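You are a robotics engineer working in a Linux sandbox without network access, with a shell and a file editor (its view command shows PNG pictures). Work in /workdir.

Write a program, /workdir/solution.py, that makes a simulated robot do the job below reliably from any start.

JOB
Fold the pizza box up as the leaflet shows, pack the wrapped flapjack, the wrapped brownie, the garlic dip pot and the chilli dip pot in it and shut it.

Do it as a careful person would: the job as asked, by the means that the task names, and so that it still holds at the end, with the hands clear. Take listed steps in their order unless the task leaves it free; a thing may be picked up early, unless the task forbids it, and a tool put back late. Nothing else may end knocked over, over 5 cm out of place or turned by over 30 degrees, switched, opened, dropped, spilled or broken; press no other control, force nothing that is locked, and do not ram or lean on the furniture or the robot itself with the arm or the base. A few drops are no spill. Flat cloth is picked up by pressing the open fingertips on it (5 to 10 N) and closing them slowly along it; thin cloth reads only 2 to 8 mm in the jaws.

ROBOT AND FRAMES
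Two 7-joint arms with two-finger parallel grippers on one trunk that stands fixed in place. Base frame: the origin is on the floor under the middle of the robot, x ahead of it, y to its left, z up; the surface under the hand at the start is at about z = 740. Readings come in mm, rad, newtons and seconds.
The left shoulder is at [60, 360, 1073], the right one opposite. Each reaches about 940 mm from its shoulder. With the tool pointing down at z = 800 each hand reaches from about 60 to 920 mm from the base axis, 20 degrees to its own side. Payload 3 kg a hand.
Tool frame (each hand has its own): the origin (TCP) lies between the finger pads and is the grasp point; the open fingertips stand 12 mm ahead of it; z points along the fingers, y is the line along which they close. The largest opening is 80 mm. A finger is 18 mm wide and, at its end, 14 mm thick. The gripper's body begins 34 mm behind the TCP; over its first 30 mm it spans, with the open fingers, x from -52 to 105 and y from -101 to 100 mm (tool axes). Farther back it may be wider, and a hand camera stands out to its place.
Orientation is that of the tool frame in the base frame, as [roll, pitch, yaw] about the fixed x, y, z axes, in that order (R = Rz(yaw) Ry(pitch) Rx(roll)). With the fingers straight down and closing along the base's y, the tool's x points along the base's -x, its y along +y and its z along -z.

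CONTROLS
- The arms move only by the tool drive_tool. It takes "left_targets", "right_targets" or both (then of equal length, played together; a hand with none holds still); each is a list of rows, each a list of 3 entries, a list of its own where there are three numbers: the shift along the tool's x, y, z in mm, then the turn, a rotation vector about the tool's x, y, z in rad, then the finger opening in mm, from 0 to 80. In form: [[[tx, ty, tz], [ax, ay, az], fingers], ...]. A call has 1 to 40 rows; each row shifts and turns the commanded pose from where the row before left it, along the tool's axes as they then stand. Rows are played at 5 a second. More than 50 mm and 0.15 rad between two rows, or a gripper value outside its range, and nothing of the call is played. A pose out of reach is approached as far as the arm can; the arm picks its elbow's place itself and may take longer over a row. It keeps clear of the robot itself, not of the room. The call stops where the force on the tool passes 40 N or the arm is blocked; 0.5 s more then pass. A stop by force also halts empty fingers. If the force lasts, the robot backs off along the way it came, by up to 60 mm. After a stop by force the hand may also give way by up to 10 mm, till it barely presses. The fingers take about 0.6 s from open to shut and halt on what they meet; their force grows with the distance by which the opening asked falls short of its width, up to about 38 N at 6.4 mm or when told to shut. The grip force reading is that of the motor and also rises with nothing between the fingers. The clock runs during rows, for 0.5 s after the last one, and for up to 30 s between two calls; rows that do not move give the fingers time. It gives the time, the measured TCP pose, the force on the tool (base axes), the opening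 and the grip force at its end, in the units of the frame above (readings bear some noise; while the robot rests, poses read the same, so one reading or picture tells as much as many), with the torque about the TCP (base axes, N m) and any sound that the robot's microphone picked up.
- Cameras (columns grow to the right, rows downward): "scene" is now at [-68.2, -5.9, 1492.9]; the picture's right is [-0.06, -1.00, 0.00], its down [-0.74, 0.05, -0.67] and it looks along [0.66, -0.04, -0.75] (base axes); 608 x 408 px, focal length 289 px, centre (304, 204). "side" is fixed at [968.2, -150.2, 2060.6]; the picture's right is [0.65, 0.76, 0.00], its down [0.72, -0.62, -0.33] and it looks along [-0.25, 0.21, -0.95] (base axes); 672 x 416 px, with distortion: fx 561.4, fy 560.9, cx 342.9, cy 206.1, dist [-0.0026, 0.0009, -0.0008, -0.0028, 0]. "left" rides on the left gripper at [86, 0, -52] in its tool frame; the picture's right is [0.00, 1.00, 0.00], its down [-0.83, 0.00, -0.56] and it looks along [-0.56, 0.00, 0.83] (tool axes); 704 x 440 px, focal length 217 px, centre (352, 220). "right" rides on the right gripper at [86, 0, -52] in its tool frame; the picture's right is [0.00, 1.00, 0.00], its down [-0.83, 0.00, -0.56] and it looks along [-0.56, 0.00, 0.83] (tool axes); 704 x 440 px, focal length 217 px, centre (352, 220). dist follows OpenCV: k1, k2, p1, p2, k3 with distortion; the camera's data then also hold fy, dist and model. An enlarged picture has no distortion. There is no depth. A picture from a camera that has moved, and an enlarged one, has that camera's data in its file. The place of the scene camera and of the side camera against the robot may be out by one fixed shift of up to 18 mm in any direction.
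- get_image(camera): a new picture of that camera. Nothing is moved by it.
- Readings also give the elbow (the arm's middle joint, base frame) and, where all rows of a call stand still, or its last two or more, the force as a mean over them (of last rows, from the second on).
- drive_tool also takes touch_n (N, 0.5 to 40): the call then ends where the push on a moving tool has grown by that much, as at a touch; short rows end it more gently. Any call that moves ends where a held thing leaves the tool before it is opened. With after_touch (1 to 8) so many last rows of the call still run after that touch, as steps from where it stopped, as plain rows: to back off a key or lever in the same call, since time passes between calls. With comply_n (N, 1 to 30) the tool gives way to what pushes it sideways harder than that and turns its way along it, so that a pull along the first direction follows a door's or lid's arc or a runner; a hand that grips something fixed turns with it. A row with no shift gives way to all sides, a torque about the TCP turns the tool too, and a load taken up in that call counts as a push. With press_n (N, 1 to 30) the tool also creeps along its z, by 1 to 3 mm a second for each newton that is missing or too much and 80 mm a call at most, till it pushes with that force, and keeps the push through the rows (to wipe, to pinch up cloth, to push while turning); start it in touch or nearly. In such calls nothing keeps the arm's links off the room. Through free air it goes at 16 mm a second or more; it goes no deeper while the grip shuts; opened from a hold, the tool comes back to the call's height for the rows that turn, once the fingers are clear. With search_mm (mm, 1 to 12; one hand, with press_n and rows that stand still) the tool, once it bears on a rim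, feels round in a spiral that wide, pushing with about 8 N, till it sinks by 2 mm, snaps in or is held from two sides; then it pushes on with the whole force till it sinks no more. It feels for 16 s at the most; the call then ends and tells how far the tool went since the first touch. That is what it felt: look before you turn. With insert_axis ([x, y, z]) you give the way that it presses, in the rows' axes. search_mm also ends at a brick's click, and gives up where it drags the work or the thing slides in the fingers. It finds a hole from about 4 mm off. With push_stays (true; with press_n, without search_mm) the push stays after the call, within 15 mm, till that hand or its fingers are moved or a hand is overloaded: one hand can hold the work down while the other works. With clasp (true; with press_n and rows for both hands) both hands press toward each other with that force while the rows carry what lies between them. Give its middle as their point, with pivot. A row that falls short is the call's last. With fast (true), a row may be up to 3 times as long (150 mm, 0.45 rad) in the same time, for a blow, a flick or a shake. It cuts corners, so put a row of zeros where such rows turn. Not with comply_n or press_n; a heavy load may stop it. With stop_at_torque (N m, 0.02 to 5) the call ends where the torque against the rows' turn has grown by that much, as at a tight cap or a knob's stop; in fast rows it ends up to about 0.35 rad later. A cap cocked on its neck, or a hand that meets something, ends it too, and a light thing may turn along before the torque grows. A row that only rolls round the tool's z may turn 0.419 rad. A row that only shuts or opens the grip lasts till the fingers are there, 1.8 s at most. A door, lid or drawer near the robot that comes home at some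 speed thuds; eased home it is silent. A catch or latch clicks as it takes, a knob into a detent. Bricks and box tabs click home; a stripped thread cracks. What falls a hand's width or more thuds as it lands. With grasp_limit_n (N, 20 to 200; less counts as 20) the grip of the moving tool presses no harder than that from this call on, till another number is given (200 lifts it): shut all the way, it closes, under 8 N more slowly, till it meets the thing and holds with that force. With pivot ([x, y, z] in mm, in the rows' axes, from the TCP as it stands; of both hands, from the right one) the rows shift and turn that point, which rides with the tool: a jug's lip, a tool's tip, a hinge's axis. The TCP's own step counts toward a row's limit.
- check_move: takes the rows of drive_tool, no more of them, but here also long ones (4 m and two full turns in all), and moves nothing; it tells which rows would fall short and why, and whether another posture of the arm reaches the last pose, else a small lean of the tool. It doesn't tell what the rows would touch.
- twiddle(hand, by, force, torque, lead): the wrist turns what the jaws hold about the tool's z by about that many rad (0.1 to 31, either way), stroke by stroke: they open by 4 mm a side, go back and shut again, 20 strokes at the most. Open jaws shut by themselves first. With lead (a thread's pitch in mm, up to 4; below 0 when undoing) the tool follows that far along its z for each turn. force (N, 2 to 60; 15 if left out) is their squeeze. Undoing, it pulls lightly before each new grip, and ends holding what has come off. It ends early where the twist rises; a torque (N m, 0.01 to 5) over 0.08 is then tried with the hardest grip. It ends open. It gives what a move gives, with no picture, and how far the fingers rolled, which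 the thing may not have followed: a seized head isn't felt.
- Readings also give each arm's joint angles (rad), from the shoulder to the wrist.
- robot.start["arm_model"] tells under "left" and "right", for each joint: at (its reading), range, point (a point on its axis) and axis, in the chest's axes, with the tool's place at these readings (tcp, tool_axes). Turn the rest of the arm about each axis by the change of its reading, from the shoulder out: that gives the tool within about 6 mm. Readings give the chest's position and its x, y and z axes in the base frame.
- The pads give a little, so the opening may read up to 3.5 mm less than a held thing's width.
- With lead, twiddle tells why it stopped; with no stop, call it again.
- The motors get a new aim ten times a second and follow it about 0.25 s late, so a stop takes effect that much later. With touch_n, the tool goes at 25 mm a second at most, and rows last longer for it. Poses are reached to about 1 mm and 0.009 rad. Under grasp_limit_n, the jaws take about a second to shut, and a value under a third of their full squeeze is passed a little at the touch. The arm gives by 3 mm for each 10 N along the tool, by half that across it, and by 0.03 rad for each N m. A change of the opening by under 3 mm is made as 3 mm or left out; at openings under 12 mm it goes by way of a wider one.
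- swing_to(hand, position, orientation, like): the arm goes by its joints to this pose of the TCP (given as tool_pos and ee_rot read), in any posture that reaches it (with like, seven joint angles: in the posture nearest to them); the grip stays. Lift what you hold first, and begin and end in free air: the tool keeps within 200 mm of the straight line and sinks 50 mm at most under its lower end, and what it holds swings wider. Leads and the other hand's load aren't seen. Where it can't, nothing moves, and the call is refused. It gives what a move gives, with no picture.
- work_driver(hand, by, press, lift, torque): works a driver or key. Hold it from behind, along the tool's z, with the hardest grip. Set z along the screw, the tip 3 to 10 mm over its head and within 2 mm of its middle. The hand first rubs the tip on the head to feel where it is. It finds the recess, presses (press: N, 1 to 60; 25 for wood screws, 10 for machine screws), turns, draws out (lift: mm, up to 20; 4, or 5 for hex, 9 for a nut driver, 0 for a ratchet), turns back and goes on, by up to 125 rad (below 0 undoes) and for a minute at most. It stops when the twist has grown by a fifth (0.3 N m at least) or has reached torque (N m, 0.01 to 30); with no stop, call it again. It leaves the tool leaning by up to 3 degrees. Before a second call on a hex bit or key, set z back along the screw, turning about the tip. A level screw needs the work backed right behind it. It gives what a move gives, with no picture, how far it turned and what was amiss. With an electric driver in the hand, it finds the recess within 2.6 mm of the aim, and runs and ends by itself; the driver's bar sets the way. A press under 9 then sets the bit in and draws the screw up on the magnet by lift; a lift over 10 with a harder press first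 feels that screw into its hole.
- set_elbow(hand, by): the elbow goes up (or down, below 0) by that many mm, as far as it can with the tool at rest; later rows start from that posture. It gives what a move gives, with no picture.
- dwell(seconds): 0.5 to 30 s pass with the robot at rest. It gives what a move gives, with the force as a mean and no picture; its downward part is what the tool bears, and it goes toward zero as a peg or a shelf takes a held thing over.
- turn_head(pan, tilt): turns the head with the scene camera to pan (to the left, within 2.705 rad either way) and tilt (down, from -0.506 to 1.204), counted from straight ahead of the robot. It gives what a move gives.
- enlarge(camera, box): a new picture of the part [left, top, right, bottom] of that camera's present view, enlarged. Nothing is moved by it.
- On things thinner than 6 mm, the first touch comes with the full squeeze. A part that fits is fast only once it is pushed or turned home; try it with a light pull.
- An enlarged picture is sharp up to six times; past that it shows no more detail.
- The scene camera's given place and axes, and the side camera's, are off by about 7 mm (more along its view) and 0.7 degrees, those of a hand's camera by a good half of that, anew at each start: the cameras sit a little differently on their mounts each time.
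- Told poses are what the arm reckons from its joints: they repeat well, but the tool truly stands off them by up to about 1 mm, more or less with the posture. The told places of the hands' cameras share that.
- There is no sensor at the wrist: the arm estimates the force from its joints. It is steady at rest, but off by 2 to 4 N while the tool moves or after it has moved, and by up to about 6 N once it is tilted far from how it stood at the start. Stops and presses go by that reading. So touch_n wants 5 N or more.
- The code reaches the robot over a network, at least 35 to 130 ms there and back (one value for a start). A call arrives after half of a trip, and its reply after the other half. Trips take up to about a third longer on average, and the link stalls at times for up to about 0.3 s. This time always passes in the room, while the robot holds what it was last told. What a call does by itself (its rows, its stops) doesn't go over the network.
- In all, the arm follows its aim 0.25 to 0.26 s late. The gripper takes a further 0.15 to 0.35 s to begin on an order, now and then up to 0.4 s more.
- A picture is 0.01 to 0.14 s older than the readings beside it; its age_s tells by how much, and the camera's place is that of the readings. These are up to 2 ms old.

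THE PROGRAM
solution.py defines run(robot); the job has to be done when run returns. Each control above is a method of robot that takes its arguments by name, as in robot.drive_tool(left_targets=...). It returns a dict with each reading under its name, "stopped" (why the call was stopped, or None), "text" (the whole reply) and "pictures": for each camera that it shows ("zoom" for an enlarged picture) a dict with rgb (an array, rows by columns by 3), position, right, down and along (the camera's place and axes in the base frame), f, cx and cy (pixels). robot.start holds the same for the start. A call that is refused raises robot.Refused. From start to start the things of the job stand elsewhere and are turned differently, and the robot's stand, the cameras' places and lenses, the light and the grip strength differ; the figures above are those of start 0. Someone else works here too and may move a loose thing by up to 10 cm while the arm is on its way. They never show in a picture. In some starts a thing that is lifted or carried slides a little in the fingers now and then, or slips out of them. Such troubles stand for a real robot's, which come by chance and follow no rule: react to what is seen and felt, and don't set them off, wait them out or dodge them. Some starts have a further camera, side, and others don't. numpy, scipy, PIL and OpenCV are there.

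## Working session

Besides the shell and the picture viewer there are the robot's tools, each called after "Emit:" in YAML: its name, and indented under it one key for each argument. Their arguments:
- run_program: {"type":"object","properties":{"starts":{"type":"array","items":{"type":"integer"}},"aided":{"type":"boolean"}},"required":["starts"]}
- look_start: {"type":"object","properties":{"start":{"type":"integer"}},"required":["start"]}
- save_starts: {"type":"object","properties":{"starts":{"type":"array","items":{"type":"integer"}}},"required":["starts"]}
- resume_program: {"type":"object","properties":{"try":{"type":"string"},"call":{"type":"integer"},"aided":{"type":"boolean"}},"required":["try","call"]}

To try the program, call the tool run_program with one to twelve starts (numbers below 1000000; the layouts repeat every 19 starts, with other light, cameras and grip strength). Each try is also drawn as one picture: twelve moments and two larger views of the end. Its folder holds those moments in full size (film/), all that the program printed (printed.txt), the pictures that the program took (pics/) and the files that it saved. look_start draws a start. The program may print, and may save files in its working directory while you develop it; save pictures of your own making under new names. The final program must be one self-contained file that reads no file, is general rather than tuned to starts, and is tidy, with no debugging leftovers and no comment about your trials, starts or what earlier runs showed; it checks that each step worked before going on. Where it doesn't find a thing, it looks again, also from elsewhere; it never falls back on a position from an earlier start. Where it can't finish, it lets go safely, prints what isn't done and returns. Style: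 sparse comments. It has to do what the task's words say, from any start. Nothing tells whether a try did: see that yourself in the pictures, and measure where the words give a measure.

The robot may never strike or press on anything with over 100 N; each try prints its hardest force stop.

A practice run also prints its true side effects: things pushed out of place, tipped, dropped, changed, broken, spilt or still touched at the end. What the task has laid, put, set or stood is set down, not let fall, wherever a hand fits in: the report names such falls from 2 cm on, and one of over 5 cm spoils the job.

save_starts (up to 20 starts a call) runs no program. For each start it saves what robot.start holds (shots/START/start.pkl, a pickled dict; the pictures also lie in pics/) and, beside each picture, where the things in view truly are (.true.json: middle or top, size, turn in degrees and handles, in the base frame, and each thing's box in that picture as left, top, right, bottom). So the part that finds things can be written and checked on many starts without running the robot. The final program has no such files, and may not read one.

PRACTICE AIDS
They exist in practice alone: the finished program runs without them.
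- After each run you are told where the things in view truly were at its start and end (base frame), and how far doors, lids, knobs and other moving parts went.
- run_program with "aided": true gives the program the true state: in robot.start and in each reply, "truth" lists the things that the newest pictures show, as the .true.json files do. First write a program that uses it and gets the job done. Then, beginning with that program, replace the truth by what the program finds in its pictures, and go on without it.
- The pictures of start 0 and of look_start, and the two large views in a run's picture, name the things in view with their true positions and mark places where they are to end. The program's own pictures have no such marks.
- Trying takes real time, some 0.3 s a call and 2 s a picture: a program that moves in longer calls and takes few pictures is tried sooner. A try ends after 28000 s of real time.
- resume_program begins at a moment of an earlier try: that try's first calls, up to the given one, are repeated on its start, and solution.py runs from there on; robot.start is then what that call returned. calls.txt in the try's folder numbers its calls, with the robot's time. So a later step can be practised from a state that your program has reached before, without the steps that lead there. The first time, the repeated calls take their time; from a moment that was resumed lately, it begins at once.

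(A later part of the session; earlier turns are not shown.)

```bash
cd /workdir && ls && wc -l src/* && cat src/a_base.py src/b_model.py
```

```text
L
L2
dev.py
e1.py
e10.py
e11.py
e12.py
e13.py
e2.py
e3.py
e4.py
e5.py
e6.py
e7.py
e8.py
e9.py
fake.py
fake2.py
feas.py
geom.py
head.py
jc.py
keep_051.py
kin.py
lay.py
lay2.py
lib0.py
lib1.py
mk.sh
mont.py
ops1.py
ops2.py
ops3.py
ops4.py
ops5.py
ov.py
pics
rect.py
rectify.py
runs
shots
solution.py
src
start0
stat.py
summ.py
t1.py
t2.py
t3.py
t4.py
t5.py
thumb.py
topmap.py
v
  204 src/a_base.py
   75 src/b_model.py
  248 src/c_sight.py
  125 src/d_plan.py
  150 src/e_bench.py
  354 src/f_job.py
 1156 total
"""Folds the pizza box as the leaflet shows, packs the four sides and shuts it.

Lengths are in mm, angles in degrees. The box frame has its origin under the middle of the
base, x across the box, y toward the lid and z up.
"""
from contextlib import suppress
from functools import partial
from itertools import permutations
from typing import NamedTuple

import cv2
import numpy as np
from scipy.spatial.transform import Rotation

TABLE = 740.0
HANDS = ('left', 'right')
OTHER = {'left': 'right', 'right': 'left'}
TIP = (0, 0, 12)
STILL = [(None, None, None)]


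class Trouble(Exception):
    """A step did not go as planned."""


class Lost(Exception):
    """A thing cannot be found."""


def vec(*values):
    return np.array(values, float)


def sin(a):
    return np.sin(np.radians(a))


def cos(a):
    return np.cos(np.radians(a))


def wrap(a, span=360):
    return (a + span / 2) % span - span / 2


def rot_x(a):
    return np.array([[1, 0, 0], [0, cos(a), -sin(a)], [0, sin(a), cos(a)]])


def rot_y(a):
    return np.array([[cos(a), 0, sin(a)], [0, 1, 0], [-sin(a), 0, cos(a)]])


def rot_z(a):
    return np.array([[cos(a), -sin(a), 0], [sin(a), cos(a), 0], [0, 0, 1]])


def turned(rotvec):
    return Rotation.from_rotvec(rotvec).as_matrix()


def down(head, lean=0, toward=None):
    """Fingers down, camera on the side `head`, wrist leaning to the side `toward`."""
    toward = head if toward is None else toward
    return rot_z(toward) @ rot_y(lean) @ rot_z(head - toward) @ np.diag([1., -1, -1])


class Frame:
    def __init__(self, origin, axes):
        self.origin, self.axes = np.asarray(origin, float), axes
        self.yaw = np.degrees(np.arctan2(axes[1, 0], axes[0, 0]))

    @staticmethod
    def flat(x, y, yaw, z=TABLE):
        return Frame((x, y, z), rot_z(yaw))

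    @property
    def place(self):
        return vec(*self.origin[:2], self.yaw)

    def point(self, p):
        return self.origin + np.asarray(p, float) @ self.axes.T

    def local(self, p):
        return (np.asarray(p, float) - self.origin) @ self.axes

    def sub(self, x, y, yaw=0):
        return Frame(self.point((x, y, 0)), self.axes @ rot_z(yaw))

    def hinged(self, pivot, rotation):
        """This frame after a turn about one of its points."""
        return Frame(self.point(pivot - rotation @ pivot), self.axes @ rotation)

    def __call__(self, p, rotation, opening=None, at=TIP):
        """The waypoint that puts the tool's point `at` on the point p of this frame."""
        rotation = self.axes @ rotation
        return self.point(p) - rotation @ np.asarray(at, float), rotation, opening


ROOM = Frame.flat(0, 0, 0)


class Arms:
    """Drives the hands through waypoints (position, rotation, opening); None keeps a value."""

    def __init__(self, robot):
        self.robot, self.reading, self.clicks = robot, robot.start, 0
        self.aim = {h: self.pose(h) for h in HANDS}
        self.grip = {h: float(np.clip(self.opening(h), 0, 80)) for h in HANDS}

    def pose(self, hand):
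        rotation = Rotation.from_euler('xyz', self.reading[hand + '_ee_rot']).as_matrix()
        return vec(*self.reading[hand + '_tool_pos']), rotation

    def tip(self, hand):
        position, rotation = self.pose(hand)
        return position + rotation @ TIP

    def force(self, hand):
        return vec(*self.reading.get(hand + '_mean force', self.reading[hand + '_ft_force']))

    def load(self, hand):
        return np.linalg.norm(self.force(hand))

    def opening(self, hand):
        return self.reading[hand + '_opening']

    def wait(self, seconds):
        self.reading = self.robot.dwell(seconds=seconds)

    def spread(self, hand, way, step):
        """One waypoint for each row."""
        (p, rotation), grip, rows = self.aim[hand], self.grip[hand], []
        for q, goal, opening in way:
            q, goal = p if q is None else q, rotation if goal is None else goal
            grip = grip if opening is None else float(np.clip(opening, 0, 80))
            turn = Rotation.from_matrix(rotation.T @ goal).as_rotvec()
            n = int(max(np.linalg.norm(q - p) / step, np.linalg.norm(turn) / .145) - 1e-6) + 1
            rows += [(p + (q - p) * i / n, rotation @ turned(turn * i / n), grip) for i in range(1, n + 1)]
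            p, rotation = q, goal
        return rows

    def go(self, ways, step=45, **options):
        """Plays the ways together. Raises Trouble where a hand is stopped or falls short."""
        left = {h: self.spread(h, way, step) for h, way in ways.items()}
        count = max(map(len, left.values()))
        left = {h: rows + rows[-1:] * (count - len(rows)) for h, rows in left.items()}
        while count:
            targets = {}
            for hand, rows in left.items():
                (p, rotation), targets[hand + '_targets'] = self.aim[hand], []
                for q, goal, grip in rows[:40]:
                    turn = Rotation.from_matrix(rotation.T @ goal).as_rotvec()
                    targets[hand + '_targets'].append([((q - p) @ rotation).tolist(), turn.tolist(), grip])
                    p, rotation = q, goal
            self.reading = self.robot.drive_tool(**targets, **options)
            text, stopped = self.reading['text'], self.reading['stopped']
            self.clicks += sum(line.count('click') for line in text.split('\n') if line.startswith('heard'))
            if stopped or 'out of reach' in text:
                for hand, rows in left.items():
                    self.aim[hand], self.grip[hand] = self.pose(hand), rows[min(count, 40) - 1][2]
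                if 'left the tool' not in (stopped or ''):
                    raise Trouble(stopped or 'a pose is out of reach')
                row = int(stopped.split('row ')[1].split()[0].strip(':;,'))
                return self.go({h: rows[min(row, count) - 1:] for h, rows in left.items()}, step, **options)
            for hand, rows in left.items():
                *self.aim[hand], self.grip[hand] = rows[min(count, 40) - 1]
                left[hand] = rows[40:]
            count = max(0, count - 40)

    def up(self, hand, height):
        p, rotation = self.aim[hand]
        rise = TABLE + height - (p + rotation @ TIP)[2]
        return [(p + (0, 0, rise * k), rotation, None) for k in (.4, 1)] if rise > 1 else []

    def around(self, hand, goal, start=None):
        """Waypoints to the goal that turn the wrist the way it can go."""
        p, rotation = (start or self.aim[hand])[:2]
        middle = 115 if hand == 'left' else 245
        a, b = [middle + wrap(np.degrees(np.arctan2(r[0, 1], -r[1, 1])) - middle) for r in (rotation, goal[1])]
        return [goal] if abs(a - b) < 120 else [((p + goal[0]) / 2, down((a + b) / 2), goal[2]), goal]

    def travel(self, goals, height, land=True):
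        """Lifts the hands, takes them across and lowers them onto their goals."""
        ways = {}
        for hand, (p, rotation, opening) in goals.items():
            way = self.up(hand, height)
            over = p + (0, 0, max(0, TABLE + height - (p + rotation @ TIP)[2]))
            ways[hand] = way + self.around(hand, (over, rotation, opening), way and way[-1]) + [goals[hand]] * land
        self.go(ways)

    def press(self, hands, newtons):
        """Lowers hands that hover just over the card until each pushes with that force."""
        def lowered(hand, by):
            return self.aim[hand][0] - (0, 0, by), self.aim[hand][1], None
        free = {h: self.force(h)[2] for h in hands}
        self.go({h: [lowered(h, by) for by in np.linspace(3, 3 + newtons / 3, 3 + int(newtons / 5))] + STILL * 2
                 for h in hands}, step=5)
        for _ in range(6):
            lack = {h: newtons + free[h] - self.force(h)[2] for h in hands}
            if max(map(abs, lack.values())) < 3.5:
                return
            self.go({h: [lowered(h, np.clip(lack[h] / 2.6, -4, 4))] + STILL * 2 for h in hands})
        raise Trouble('no firm touch')


def mirrored(x, y):
    """A symmetrical outline from its right half."""
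    return list(zip(x, y)) + [(-a, b) for a, b in zip(x, y)][::-1]


def prism(outline, low, high):
    return np.array([(x, y, z) for z in (low, high) for x, y in outline], float)


def block(xs, ys, zs):
    return prism([(x, y) for x in xs for y in ys], *zs)


def border(outline, gap):
    """Points along a convex outline, each with the direction that leads out of it."""
    corners, found = vec(*outline), []
    for a, b in zip(corners, np.roll(corners, -1, 0)):
        length = np.linalg.norm(b - a)
        out = vec(b[1] - a[1], a[0] - b[0]) / length
        out *= np.sign(out @ (a - corners.mean(0)))
        count = int(length / gap)
        found += [(*(a + (b - a) * (i + .5) / count), *out) for i in range(count)]
    return np.array(found)


# name: parent, a point of the crease, the heading from the crease onto the panel, the flat outline
PANELS = {
    'base': (None, None, None, mirrored((91.5, 91.5), (-96.5, 96.5))),
    'front': ('base', (0, -96.5), -90, mirrored((93, 93), (-135.6, -96.5))),
    'top': ('front', (0, -135.6), -90, mirrored((90, 90), (-142.4, -135.6))),
    'inner': ('top', (0, -142.4), -90, mirrored((86.5, 89.5), (-180, -142.4))),
    'back': ('base', (0, 96.5), 90, mirrored((92, 92), (96.5, 135.6))),
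    'lid': ('back', (0, 135.6), 90, mirrored((88, 88), (135.6, 318.3))),
    'flap': ('lid', (0, 318.3), 90, mirrored((82.7, 71.3), (318.3, 349))),
}
for _side, _heading in ((1, 0), (-1, 180)):
    for _name, _parent, _crease, _toward, _outline in (
            ('side', 'base', (91.5, 0), _heading, ((91.5, -93.3), (130.8, -93.3), (130.8, 93.3), (91.5, 93.3))),
            ('front ear', ('side', _side), (0, -93.3), -90,
             ((94, -93.3), (128.7, -93.3), (128.7, -125), (119, -143.5), (94, -143.5))),
            ('back ear', ('side', _side), (0, 93.3), 90,
             ((94, 93.3), (128.7, 93.3), (128.7, 121), (119, 139.5), (94, 139.5))),
            ('wing', 'lid', (86.5, 0), _heading,
             ((86.5, 140), (99, 146), (110, 158), (118.5, 175), (118.5, 300), (86.5, 312)))):
        PANELS[_name, _side] = (_parent, (_side * _crease[0], _crease[1]), _toward,
                                [(_side * x, y) for x, y in _outline])
CARD = 2.8
SLABS = {name: prism(panel[3], 0, CARD) for name, panel in PANELS.items()}
BORDERS = {name: border(panel[3], 5) for name, panel in PANELS.items()}


class Box(Frame):
    """The place of the box and the angle of each of its creases."""

    def __init__(self, place, fold):
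        super().__init__((*place[:2], TABLE), rot_z(place[2]))
        self.fold, self.panels = fold, {}
        for name, (parent, crease, heading, _) in PANELS.items():
            self.panels[name] = self if parent is None else self.panels[parent].hinged(
                vec(*crease, CARD / 2), rot_z(heading) @ rot_y(-fold.get(name, 0)) @ rot_z(-heading))

    def at(self, place):
        return Box(place, self.fold)

    def bent(self, angles):
        return Box(self.place, {**self.fold, **angles})

    def solids(self):
        return [frame.point(SLABS[name]) for name, frame in self.panels.items()]

    def apart(self, other):
        """How far the corners of the two bases lie apart."""
        return np.linalg.norm(self.point(SLABS['base']) - other.point(SLABS['base']), axis=1).max()
```

```bash
cd /workdir && cat src/c_sight.py src/d_plan.py
```

```text
SHOULDER = {'left': vec(60, 360, 1073), 'right': vec(60, -360, 1073)}
BALL = np.array([rot_z(a) @ (cos(b), 0, sin(b)) for a in range(0, 360, 45) for b in (-65, -22, 22, 65)])
CELL = 4
GRID = np.stack(np.meshgrid(np.arange(100, 1000, CELL), np.arange(-500, 900, CELL), [TABLE], indexing='ij'), -1)[:, :, 0]


def grown(mask, by):
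    return cv2.dilate(np.uint8(mask), cv2.getStructuringElement(cv2.MORPH_ELLIPSE, (2 * by + 1,) * 2)) > 0


def robot_solids(arms, camera):
    """Rough shapes of the hands and arms, to tell what they hide from a camera."""
    solids = []
    for hand in HANDS:
        tool, half = Frame(*arms.pose(hand)), arms.opening(hand) / 2
        parts = [block((-12, 12), (s * (half - 2), s * (half + 28)), (-36, 14)) for s in (1, -1)]
        parts += [block((-30, 30), (-105, 105), (-107, -33)), block((-55, 50), (-50, 50), (-270, -38))]
        if hand != camera:
            parts.append(block((30, 115), (-22, 22), (-95, -38)))
        joints = tool.point((0, 0, -240)), vec(*arms.reading[hand + '_elbow']), SHOULDER[hand]
        links = [np.vstack([joint + 85 * BALL for joint in joints[i:i + 2]]) for i in (0, 1)]
        solids += [tool.point(part) for part in parts] + links * (hand != camera)
    return solids


class View:
    """A picture, balanced so that the table is grey, and the place of its camera."""

    def __init__(self, camera, picture, mount, error, white, hiding):
        self.camera, self.mount, self.size = camera, mount, picture['rgb'].shape[:2]
        self.told = Frame(picture['position'], np.column_stack([picture[k] for k in ('right', 'down', 'along')]))
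        self.f, self.middle = picture['f'], vec(picture['cx'], picture['cy']) - .5
        self.correct(error)
        self.clear = np.float32(~self.mask(hiding))
        rgb = cv2.GaussianBlur(np.float32(picture['rgb']) + 1, (0, 0), .7)
        self.white = self.table_colour(rgb) if white is None else white
        self.rgb = rgb / np.float32(self.white)
        red, green, blue = cv2.split(self.rgb)
        self.warmth = red - blue
        self.hue = np.dstack([np.log(red / green), np.log(green / blue)])
        self.card = np.float32((np.abs(self.hue - (.18, .3)) < (.12, .17)).all(2) & (green > .2))

    def table_colour(self, rgb):
        spots = self.pixels(GRID[60:180, 75:275].reshape(-1, 3))
        colours = self.read(rgb, spots)[self.read(self.clear, spots) > .9]
        hues = np.diff(np.log(colours))
        counts, a, b = np.histogram2d(*hues.T, 31, [(-.16, .16), (-.24, .24)])
        i, j = np.unravel_index(cv2.GaussianBlur(counts, (0, 0), 1.5).argmax(), counts.shape)
        return np.median(colours[np.abs(hues - (a[i], b[j])).max(1) < .06], 0)

    def correct(self, error):
        """The error is a shift and a turn in the axes of the camera's mount."""
        self.eye = Frame(self.told.origin + self.mount @ error[:3],
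                         turned(self.mount @ np.radians(error[3:])) @ self.told.axes)

    def pixels(self, points):
        p = self.eye.local(points)
        return self.middle + self.f * p[..., :2] / np.maximum(p[..., 2:], 1)

    def read(self, image, pixels):
        """The image's values at these pixels; zero outside it."""
        spots = np.float32(pixels.reshape(-1, pixels.shape[-2], 2).clip(-9, 9999))
        values = cv2.remap(np.float32(image), spots, None, cv2.INTER_LINEAR)
        return values.reshape(pixels.shape[:-1] + image.shape[2:])

    def from_above(self, image, points=GRID):
        return self.read(image, self.pixels(points))

    def mask(self, solids, near=8):
        image = np.zeros(self.size, np.uint8)
        for p in map(self.eye.local, solids):
            a, b = p[p[:, 2] > near, None], p[p[:, 2] <= near]
            if len(a):
                cuts = a + (b - a) * (a[..., 2:] - near) / (a[..., 2:] - b[:, 2:])
                p = np.vstack([a[:, 0], cuts.reshape(-1, 3)])
                hull = cv2.convexHull(np.int32((self.middle + self.f * p[:, :2] / p[:, 2:]) * 8))
                cv2.fillConvexPoly(image, hull, 1, shift=3)
        return image > 0

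    def evidence(self):
        return (2 * self.card - 1) * self.clear


def edge_points(box, eye, shift=(0, 0)):
    """The border points of all panels, on the face that the eye sees, shifted outward and along."""
    points = []
    for name, frame in box.panels.items():
        flat, out = BORDERS[name][:, :2], BORDERS[name][:, 2:]
        flat = flat + shift[0] * out + shift[1] * out[:, ::-1] * (1, -1)
        points.append(frame.point(np.c_[flat, np.full(len(flat), CARD * (frame.local(eye)[2] > 0))]))
    return np.vstack(points)


class Edges:
    """Where a view shows the outline of the box, within `reach` mm of where it is expected."""

    def __init__(self, view, box, reach):
        points, outward, onward = [edge_points(box, view.eye.origin, s) for s in ((0, 0), (1, 0), (0, 1))]
        spots, scale = view.pixels(points), view.eye.local(points)[:, 2].clip(1) / view.f
        normal = (view.pixels(onward) - spots)[:, ::-1] * (1, -1)
        normal /= np.linalg.norm(normal, axis=1, keepdims=True) + 1e-9
        breadth = ((view.pixels(outward) - spots) * normal).sum(1)
        normal *= np.sign(breadth)[:, None]
        body = view.mask(box.solids())
        line = spots[:, None] + normal[:, None] * np.c_[[-4, 0, 4, 6]]
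        self.use = ((view.read(view.clear, line).min(1) > .9) & (view.read(body, line[:, 2:]).max(1) < .1)
                    & (np.abs(breadth) * scale > .15) & (scale * view.f > 30))
        self.view, self.normal, self.scale = view, normal[self.use], scale[self.use]
        self.found, self.seen = spots[self.use], np.zeros(self.use.sum(), bool)
        if self.use.any():
            self.search(np.clip(reach / self.scale, 2, 40))

    def search(self, reach):
        steps = np.arange(-int(reach.max()) - 4, int(reach.max()) + 5)
        line = self.found[:, None] + self.normal[:, None] * steps[:, None]
        warmth, card, clear = [self.view.read(image, line) for image in
                               (self.view.warmth, self.view.card, self.view.clear)]
        fall = warmth[:, :-2] - warmth[:, 2:]
        off = np.abs(steps[3:-3]) / reach[:, None]
        merit = (fall[:, 2:-2] * (1 - .4 * off) * (off <= 1) * (card[:, :-6] > .5) * (card[:, 6:] < .5)
                 * (clear[:, 6:] > .9))
        rows, best = np.arange(len(line)), merit.argmax(1)
        weights = fall[rows[:, None], best[:, None] + np.arange(1, 4)].clip(1e-6)
        self.found = self.found + self.normal * (steps[best + 3] + weights @ (-1, 0, 1) / weights.sum(1))[:, None]
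        self.seen = merit[rows, best] > .04

    def misses(self, box):
        spots = self.view.pixels(edge_points(box, self.view.eye.origin)[self.use])
        return (((spots - self.found) * self.normal).sum(1) * self.scale)[self.seen]


def agreement(views, box):
    """The share of the expected outline that the views show in its place."""
    edges = [Edges(view, box, 4) for view in views]
    return sum((np.abs(e.misses(box)) < np.maximum(2, e.scale[e.seen])).sum() for e in edges) / max(
        30, sum(len(e.seen) for e in edges))


def fit(views, box, creases=(), errors=None, leeway=(40, 40, 15), reaches=(16, 10, 6, 4, 3)):
    """Fits the place of the box, the given creases and, if given, the cameras' errors to the views.

    Returns the box and how uncertain its place is.
    """
    cameras = list(errors or ())
    start = np.hstack([box.place, [box.fold.get(name, 0) for name in creases], *[errors[c] for c in cameras]])
    leeway = np.hstack([leeway, [12] * len(creases),
                        *[np.repeat((15, 1) if camera == 'scene' else (4, .5), 3) for camera in cameras]])

    def build(values):
        for i, camera in enumerate(cameras):
            errors[camera] = values[3 + len(creases):][6 * i:6 * i + 6]
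        for view in views if cameras else ():
            view.correct(errors[view.camera])
        return Box(values[:3], {**box.fold, **dict(zip(creases, values[3:]))})

    def misses(values):
        guess = build(values)
        return np.hstack([e.misses(guess) for e in edges])

    values = start
    for reach in reaches:
        guess = build(values)
        edges = [Edges(view, guess, reach) for view in views]
        miss = misses(values)
        slope = np.column_stack([misses(values + nudge) - miss for nudge in np.eye(len(values)) * .02]) / .02
        step = np.zeros(len(values))
        for softness in (reach, reach / 2, reach / 4, reach / 4):
            weight = .25 / (1 + ((miss + slope @ step) / softness) ** 2)
            stiffness = slope.T * weight @ slope + np.diag(leeway ** -2.)
            step = -np.linalg.solve(stiffness, slope.T * weight @ miss + (values - start) / leeway ** 2)
        values = values + step
    return build(values), np.sqrt(np.diag(np.linalg.inv(stiffness))[:3] @ (1, 1, 2.3 ** 2))


def scan(views, box, crease, angles):
    """The box with the angle at this crease that explains the views best; a tie keeps the expected one."""
    evidence = [view.evidence() for view in views]

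    def merit(angle):
        solids = box.bent({crease: angle}).solids()
        shown = sum(e[view.mask(solids)].sum() for view, e in zip(views, evidence))
        return shown - 2 * abs(angle - box.fold.get(crease, 0))
    return box.bent({crease: max(angles, key=merit)})


def search(view, box, yaws):
    """The place on the table where the outline of the box matches a wide view best."""
    half = 100
    shown = cv2.copyMakeBorder(view.from_above(view.evidence()), *[half] * 4, cv2.BORDER_CONSTANT)
    around = GRID[:2 * half + 1, :2 * half + 1] - GRID[half, half] + box.origin
    best = -np.inf
    for yaw in yaws:
        body = view.from_above(view.mask(box.at((*box.origin[:2], yaw)).solids()), around) > .5
        match = cv2.matchTemplate(shown, np.float32(1.6 * body - .6 * grown(body, 4)), cv2.TM_CCORR)
        if match.max() > best:
            best, place = match.max(), (*GRID.reshape(-1, 3)[match.argmax(), :2], yaw)
    return box.at(place)


class Food(NamedTuple):
    size: tuple
    height: float
    label: tuple
    colour: tuple
    spot: tuple

    @property
    def round(self):
        return self.size[0] == self.size[1]

    def depth(self, size, x, y):
        return size[0] / 2 - np.hypot(x, y) if self.round else np.minimum(size[0] / 2 - abs(x), size[1] / 2 - abs(y))


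# top face, height, white label, colour against the table, place in the box
FOOD = {
    'wrapped flapjack': Food((100, 42), 22, (45, 19), (1.38, 1.1, .7), (-39, 30, 90)),
    'wrapped brownie': Food((75, 46), 26, (45, 19), (.62, .47, .41), (39, -31, 90)),
    'garlic dip pot': Food((53, 53), 30, (53, 53), (1.55, 1.55, 1.55), (-36, -51, 63)),
    'chilli dip pot': Food((53, 53), 30, (41, 41), (1.2, .5, .43), (33, 47, 54)),
}
BOARD = 10


def match_food(view, food, guess, span, cell, turns):
    """The frame under the food within `span` of the guess, and how well the view matches it, up to 1."""
    half, steps = (np.add(food.size, 16) / 2 / cell).astype(int), int(span / cell)
    x, y = np.meshgrid(*[np.arange(-n, n + 1) * cell for n in half], indexing='ij')
    label, top = food.depth(food.label, x, y), food.depth(food.size, x, y)
    pattern = np.float32(np.clip(label / max(cell, 1.5) + .5, 0, 1) - .2 * ((abs(x) < 17) & (abs(y) < 4)))
    band, window = np.float32((top > 1) & (top < 5)), np.float32(label > -6)
    x, y = np.meshgrid(*[np.arange(-n, n + 1) * cell for n in half + steps], indexing='ij')
    points, best = np.dstack([x, y, np.full(x.shape, food.height)]), (guess, 0)
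    for turn in (0,) if food.round else turns:
        frame = guess.sub(0, 0, turn)
        rgb = view.from_above(view.rgb, frame.point(points)) + 1e-3
        off = np.log(cv2.GaussianBlur(rgb, (0, 0), 1.2 / cell) / food.colour)
        tint = np.diff(off) / (.12 + .45 * abs(np.diff(np.log(food.colour))))
        alike = np.float32(np.exp(-(tint ** 4).sum(2) - (off[..., 0] / (.4 if food.label == food.size else .6)) ** 4))
        shape = cv2.matchTemplate(rgb[..., 2], pattern, cv2.TM_CCOEFF_NORMED, mask=window)
        body = cv2.matchTemplate(alike, band / band.sum(), cv2.TM_CCORR)
        score = np.nan_to_num(shape, posinf=0, neginf=0).clip(0, 1) * (body / .6).clip(0, 1)
        if score.max() > best[1]:
            shift = (np.unravel_index(score.argmax(), score.shape) - vec(steps)) * cell
            best = frame.sub(*shift), score.max()
    return best


def patch(*rectangles):
    """Points round rectangles that are given as (least x, most x, least y, most y)."""
    return np.vstack([border(((a, c), (b, c), (b, d), (a, d)), 12)[:, :2] for a, b, c, d in rectangles])


class Needs(NamedTuple):
    """What some work needs around the box, in the box frame."""
    bare: np.ndarray  # nothing may stand here
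    low: np.ndarray  # nothing taller than the food may stand here
    borne: np.ndarray  # this has to lie on the table
    reach: list  # hand, fingertip, rotation
    yaws: tuple = (-180, 0, 180)  # least, best, most


LID_FLAT = (-119, 119, 135, 349)
FOR_SIDES = Needs(
    patch((-131, 131, -145, 140), (-93, 93, -183, 0), LID_FLAT, (-178, 178, -190, -55)),
    patch((-245, 245, -210, -10)),
    patch((-178, 178, -190, 135)),
    [('right', (-25, -72, 3), down(180, 18)), ('right', (-143, -112, 0), down(190)),
     ('right', (-65, -115, 16), down(190, 20, 180))],
    (60, 85, 135))
FOR_WALLS = Needs(
    patch((-138, 138, -150, 150), (-93, 93, -183, 0), LID_FLAT, (-45, 5, -215, 0)),
    patch((-230, 230, -190, 190), (-120, 80, -300, 0)),
    patch((-95, 95, -215, 135)),
    [('right', (0, -55, 3), down(270, 12)), ('right', (130, -130, 16), down(270, 10)),
     ('right', (67, -69, 16), down(270, 10)), ('right', (-49, -80, 45), down(180))],
    (-15, 15, 45))
FOR_LID = Needs(
    patch((-110, 110, -115, 135), LID_FLAT, (-55, 30, 135, 425)),
    patch((-200, 110, -290, 0)),
    patch((-95, 95, -100, 140)),
    [('right', (100, 205, 150), rot_x(32) @ down(270, 15, 0)), ('right', (26, 239, 104), rot_x(32) @ down(270, 15, 0)),
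     ('right', (-100, 243, 94), rot_x(32) @ down(270, 15, 180)), ('right', (33, 47, 9), down(234))],
    (-10, 5, 45))


def placed(points, places):
    """The points of the box frame as they lie for each of the places."""
    x, y, yaw = places.T[..., None]
    return x + cos(yaw) * points[:, 0] - sin(yaw) * points[:, 1], y + sin(yaw) * points[:, 0] + cos(yaw) * points[:, 1]


def reach_left(hand, tip, rotation, places):
    """How much of the arm's length is to spare at this pose, for each place of the box."""
    wrist = tip - 219 * rotation[:, 2]
    x, y = placed(np.array([wrist, tip]), places)
    arm = np.c_[x[:, 0], y[:, 0], np.full(len(x), TABLE + wrist[2])] - SHOULDER[hand]
    axis = np.c_[np.diff(x), np.diff(y), np.full(len(x), tip[2] - wrist[2])] / 219
    return 712 - np.hypot((arm * axis).sum(1), np.linalg.norm(np.cross(arm, axis), axis=1) - 88)


class Table:
    """A map of what stands on the table besides the box."""

    def __init__(self):
        self.taken = np.zeros(GRID.shape[:2], bool)
        self.by_food = np.zeros(GRID.shape[:2], bool)

    def update(self, view, box, food):
        known = view.from_above(view.clear * ~grown(view.mask(box.solids()), 3)) > .99
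        light = np.log(view.rgb[..., 1])
        steep = np.hypot(cv2.Sobel(light, -1, 1, 0), cv2.Sobel(light, -1, 0, 1)) / 8
        odd = (np.abs(cv2.GaussianBlur(view.hue, (0, 0), 1)).max(2) > .11) | (light < -1) | (steep > .07)
        self.taken[known] = view.from_above(odd)[known] > .5
        for item in food:
            self.by_food |= np.linalg.norm(GRID[..., :2] - item.origin[:2], axis=2) < 105
        near = (GRID[..., 0] < 450) & (abs(GRID[..., 1]) < 230)
        self.edge = GRID[(self.taken & near).sum(1) > .7 * near.sum(1).max(), 0, 0].max(initial=200)
        count, parts, sizes, _ = cv2.connectedComponentsWithStats(np.uint8(self.taken & (GRID[..., 0] > self.edge + 30)))
        things = (parts > 0) & (sizes[parts, cv2.CC_STAT_AREA] > 25)
        self.room = [CELL * (cv2.distanceTransform(np.uint8(~m), cv2.DIST_L2, 5)
                             - cv2.distanceTransform(np.uint8(m), cv2.DIST_L2, 5))
                     for m in (things, things & ~self.by_food)]

    def margin(self, needs, places):
        """The least room to spare, for each place of the box."""
        margins = [reach_left(*pose, places) for pose in needs.reach]
        for points, room in zip((needs.bare, needs.low), self.room):
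            cells = [((v - v0) / CELL).round().astype(int).clip(0, n - 1)
                     for v, v0, n in zip(placed(points, places), GRID[0, 0], room.shape)]
            margins.append(room[tuple(cells)].min(1))
        least, _, most = needs.yaws
        return np.min([*margins, placed(needs.bare, places)[0].min(1) - 180,
                       placed(needs.borne, places)[0].min(1) - self.edge,
                       20 + 4 * np.minimum(places[:, 2] - least, most - places[:, 2])], 0)

    def better_place(self, needs, box):
        """Where the box should go for this work; None if it may stay."""
        least, best, most = needs.yaws
        places = np.mgrid[400:700:10, 0:380:10, least:most + 1:5].reshape(3, -1).T
        margin, here = self.margin(needs, places), self.margin(needs, box.place[None])[0]
        if here > min(10, margin.max() - 6):
            return None
        effort = np.linalg.norm(places[:, :2] - box.place[:2], axis=1) / 40 + abs(places[:, 2] - best) / 5
        return places[np.argmax(np.minimum(margin, 35) - effort)]

    def route(self, box, goal, reach=()):
        """Places that lead the box to the goal past the other things."""
        outline = np.vstack([box.local(frame.point(np.c_[BORDERS[name][::3, :2], BORDERS[name][::3, 0] * 0]))
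                             for name, frame in box.panels.items()])[:, :2]
        share = np.linspace(0, 1, 13)[:, None]
        bows = np.mgrid[-120:121:20, -120:121:20, :1].reshape(3, -1).T
        routes = box.place + share * (*(goal - box.place)[:2], wrap(goal[2] - box.yaw)) + \
            4 * share * (1 - share) * bows[:, None]
        margin = self.margin(Needs(outline, outline[:1], FOR_LID.borne, reach, (-999, 0, 999)), routes.reshape(-1, 3))
        cost = (np.clip(25 - margin, 0, None) ** 2).reshape(len(bows), -1).sum(1) + np.linalg.norm(bows, axis=1)
        return routes[cost.argmin()]

    def press_points(self, route):
        """Two fingertip poses with which the hands can slide the flat blank along the route."""
        def poses(pair):
            heading = np.degrees(np.arctan2(*(pair[0] - pair[1])[1::-1]))
            return {'left': (pair[0], down(heading, 12)), 'right': (pair[1], down(heading + 180, 12))}

        def merit(pair):
            x, y = placed(np.array(pair), route)
            heading = np.degrees(np.arctan2(-np.diff(y), -np.diff(x)))
            return min(3 * (heading.min() - 45), 3 * (160 - heading.max()), np.linalg.norm(pair[0] - pair[1]) - 160,
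                       x.min() - self.edge - 30, *[reach_left(h, *p, route).min() for h, p in poses(pair).items()])
        spots = [vec(x, y, 8) for x in (-65, 0, 65) for y in (-160, -60, 50, 170, 280)]
        return poses(max(permutations(spots, 2), key=merit))
```

```bash
cd /workdir && cat src/e_bench.py
```

```text
class Bench:
    """Keeps track of the box and the food, and brings the box to where the hands can work on it."""

    def __init__(self, robot):
        self.robot, self.arms, self.table = robot, Arms(robot), Table()
        self.errors = {camera: np.zeros(6) for camera in ('scene', *HANDS)}
        self.whites, self.food = {}, {}
        self.box = Box((550, 150, 0), {})

    def view(self, camera, part=None):
        reply = self.robot.get_image(camera=camera) if part is None else self.robot.enlarge(camera=camera, box=part)
        view = View(camera, reply['pictures'][camera if part is None else 'zoom'],
                    self.arms.pose(camera)[1] if camera in HANDS else np.eye(3),
                    self.errors[camera], self.whites.get(camera), robot_solids(self.arms, camera))
        self.whites[camera] = view.white
        return view

    def clear_height(self):
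        return max(75, max(solid[:, 2].max() for solid in self.box.solids()) - TABLE + 35)

    def overhead(self, x, y, turn=90):
        """Poses high over this point from which both hand cameras see the table."""
        return {'left': ROOM((x, y + 140, 250), down(180 - turn)), 'right': ROOM((x, y - 140, 250), down(180 + turn))}

    def parked(self, hand):
        y = self.box.origin[1]
        return ROOM((430, y + 380, 250), down(150)) if hand == 'left' else ROOM((430, y - 400, 230), down(270))

    def calibrate(self):
        """Finds the flat blank and, from it, how the cameras sit on their mounts."""
        self.robot.turn_head(pan=.15, tilt=.85)
        for shift in (0, 50, -50):
            views = []
            for x, turn in ((480, 0), (600, 175), (540, 90)):
                self.arms.travel(self.overhead(x, 140 + shift, turn), 200)
                views += [self.view(hand) for hand in HANDS]
            self.scene = self.view('scene')
            self.errors = {camera: np.zeros(6) for camera in self.errors}
            box, _ = fit([self.scene], search(self.scene, self.box, range(-180, 180, 4)))
            self.box, _ = fit(views + [self.scene], box, errors=self.errors, reaches=(45, 30, 20, 12, 6, 4, 3))
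            if min(agreement([view], self.box) for view in views) > .7:
                return
        raise Lost('the flat box')

    def measure(self, views, box, creases):
        box, doubt = fit(views, box)
        for crease in creases:
            box = scan(views, box, crease, range(-60 if 'ear' in crease[0] else 0, 131, 4))
        if creases:
            box, doubt = fit(views, box, creases, reaches=(8, 5, 3, 3))
        return box, agreement(views, box) > .75 and doubt < 2

    def survey(self, *creases):
        """Finds the box from above and measures these creases."""
        for shift in (0, 0, 60, -60):
            x, y = np.clip(self.box.origin[:2], (500, 40), (570, 260))
            self.arms.travel(self.overhead(x, y + shift), self.clear_height())
            views, self.scene = [self.view(hand) for hand in HANDS], self.view('scene')
            box, sure = self.measure(views, self.box, creases)
            if not sure:
                box = search(self.scene, self.box, self.box.yaw + np.arange(-60, 61, 4))
                box, sure = self.measure(views, fit(views + [self.scene], box)[0], creases)
            self.box = box
            if sure:
                return self.table.update(self.scene, box, self.food.values())
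        raise Lost('the box')

    def glance(self, hands):
        """Checks and refines the place of the box from where the hands are."""
        views = [self.view(hand) for hand in hands]
        box, _ = fit(views, self.box, leeway=(4, 4, 1.5), reaches=(10, 6, 4, 3))
        if agreement(views, box) < .65:
            raise Trouble('the box is not where it was')
        self.box = box

    def approach(self, goals, height=0):
        """Brings hands over their goals, which follow the box, looks once more and lowers them."""
        height = max(height, self.clear_height())
        idle = {hand: self.parked(hand) for hand in HANDS if hand not in goals}
        self.arms.travel({**idle, **{hand: goal(self.box) for hand, goal in goals.items()}}, height, land=False)
        self.glance(goals)
        self.arms.travel({hand: goal(self.box) for hand, goal in goals.items()}, height)

    def pinch(self, hand, goal, least=1.5, most=16):
        self.arms.go({hand: [(*goal[:2], 0)] + STILL * 2})
        if not least < self.arms.opening(hand) < most:
            raise Trouble('the card is not in the jaws')

    def settle(self, needs):
        """Moves the box, if it has to, to a place that suits the work."""
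        for _ in range(4):
            goal = self.table.better_place(needs, self.box)
            if goal is None:
                return
            if self.box.fold.get(('side', 1), 0) > 70:
                self.carry(goal)
            else:
                self.slide(goal)
            self.survey()

    def slide(self, goal):
        """Slides the flat blank under a fingertip of each hand."""
        turn = wrap(goal[2] - self.box.yaw)
        route = self.table.route(self.box, goal)[:int(12 * min(1, 85 / max(abs(turn), 1))) + 1]
        poses = self.table.press_points(route)
        self.approach({hand: lambda box, pose=pose: box(*pose, 0) for hand, pose in poses.items()})
        self.arms.press(HANDS, 10)
        held = {hand: (self.box.local(p), self.box.axes.T @ rotation) for hand, (p, rotation) in self.arms.aim.items()}
        places = np.column_stack([np.interp(np.arange(0, len(route) - .9, 1 / 3), range(len(route)), v) for v in route.T])
        self.arms.go({hand: [Frame.flat(*place)(*held[hand], at=(0, 0, 0)) for place in places] for hand in HANDS})
        self.box = self.box.at(route[-1])

    def carry(self, goal):
        """Slides the box by a wall."""
        tip, rotation = ((0, -93.1, 16), down(180)) if self.box.fold.get('front', 0) > 80 else ((92.5, 0, 16), down(90))
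        self.approach({'left': lambda box: box(tip, rotation, 36)})
        self.pinch('left', self.box(tip, rotation))
        route = self.table.route(self.box, goal, [('left', tip, rotation)])
        self.arms.go({'left': [Frame.flat(*place)(tip, rotation) for place in route[1:]]}, step=25)
        self.box = self.box.at(goal)
        self.arms.go({'left': [(None, None, 36)] + STILL})

    def find_food(self, name):
        """Looks for it with the head, then from above with the right hand."""
        corners = self.scene.pixels(block((250, 850), (-420, 380), (TABLE, TABLE)))
        part = np.clip([*corners.min(0), *corners.max(0)], 0, self.scene.size[::-1] * 2).tolist()
        for y in (None, -120, 100, -300):
            if y is not None:
                self.arms.travel({'left': self.parked('left'), 'right': ROOM((480, y, 270), down(180))}, 240)
            view = self.view('scene', part) if y is None else self.view('right')
            item, score = match_food(view, FOOD[name], Frame.flat(550, -20, 0, TABLE + BOARD), 400, 2.5,
                                     range(-90, 90, 15))
            if score > .75:
                self.food[name] = item
                return item
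        raise Lost('the ' + name)

    def see_food(self, name, guess, floors):
        """Its place near the guess as the right hand's camera shows it, on one of the floors; or None."""
        view = self.view('right')
        item, score = match_food(view, FOOD[name], guess, 30, 1.5, range(-30, 31, 5))
        seen = item.point((0, 0, FOOD[name].height)) - view.eye.origin
        found = []
        for floor in floors:
            shifted = item.origin + seen * (TABLE + floor - item.origin[2]) / seen[2]
            found.append(match_food(view, FOOD[name], Frame(shifted, item.axes), 3, .5, range(-4, 5)))
        item, score = max(found, key=lambda match: match[1])
        return item if score > .75 else None
```

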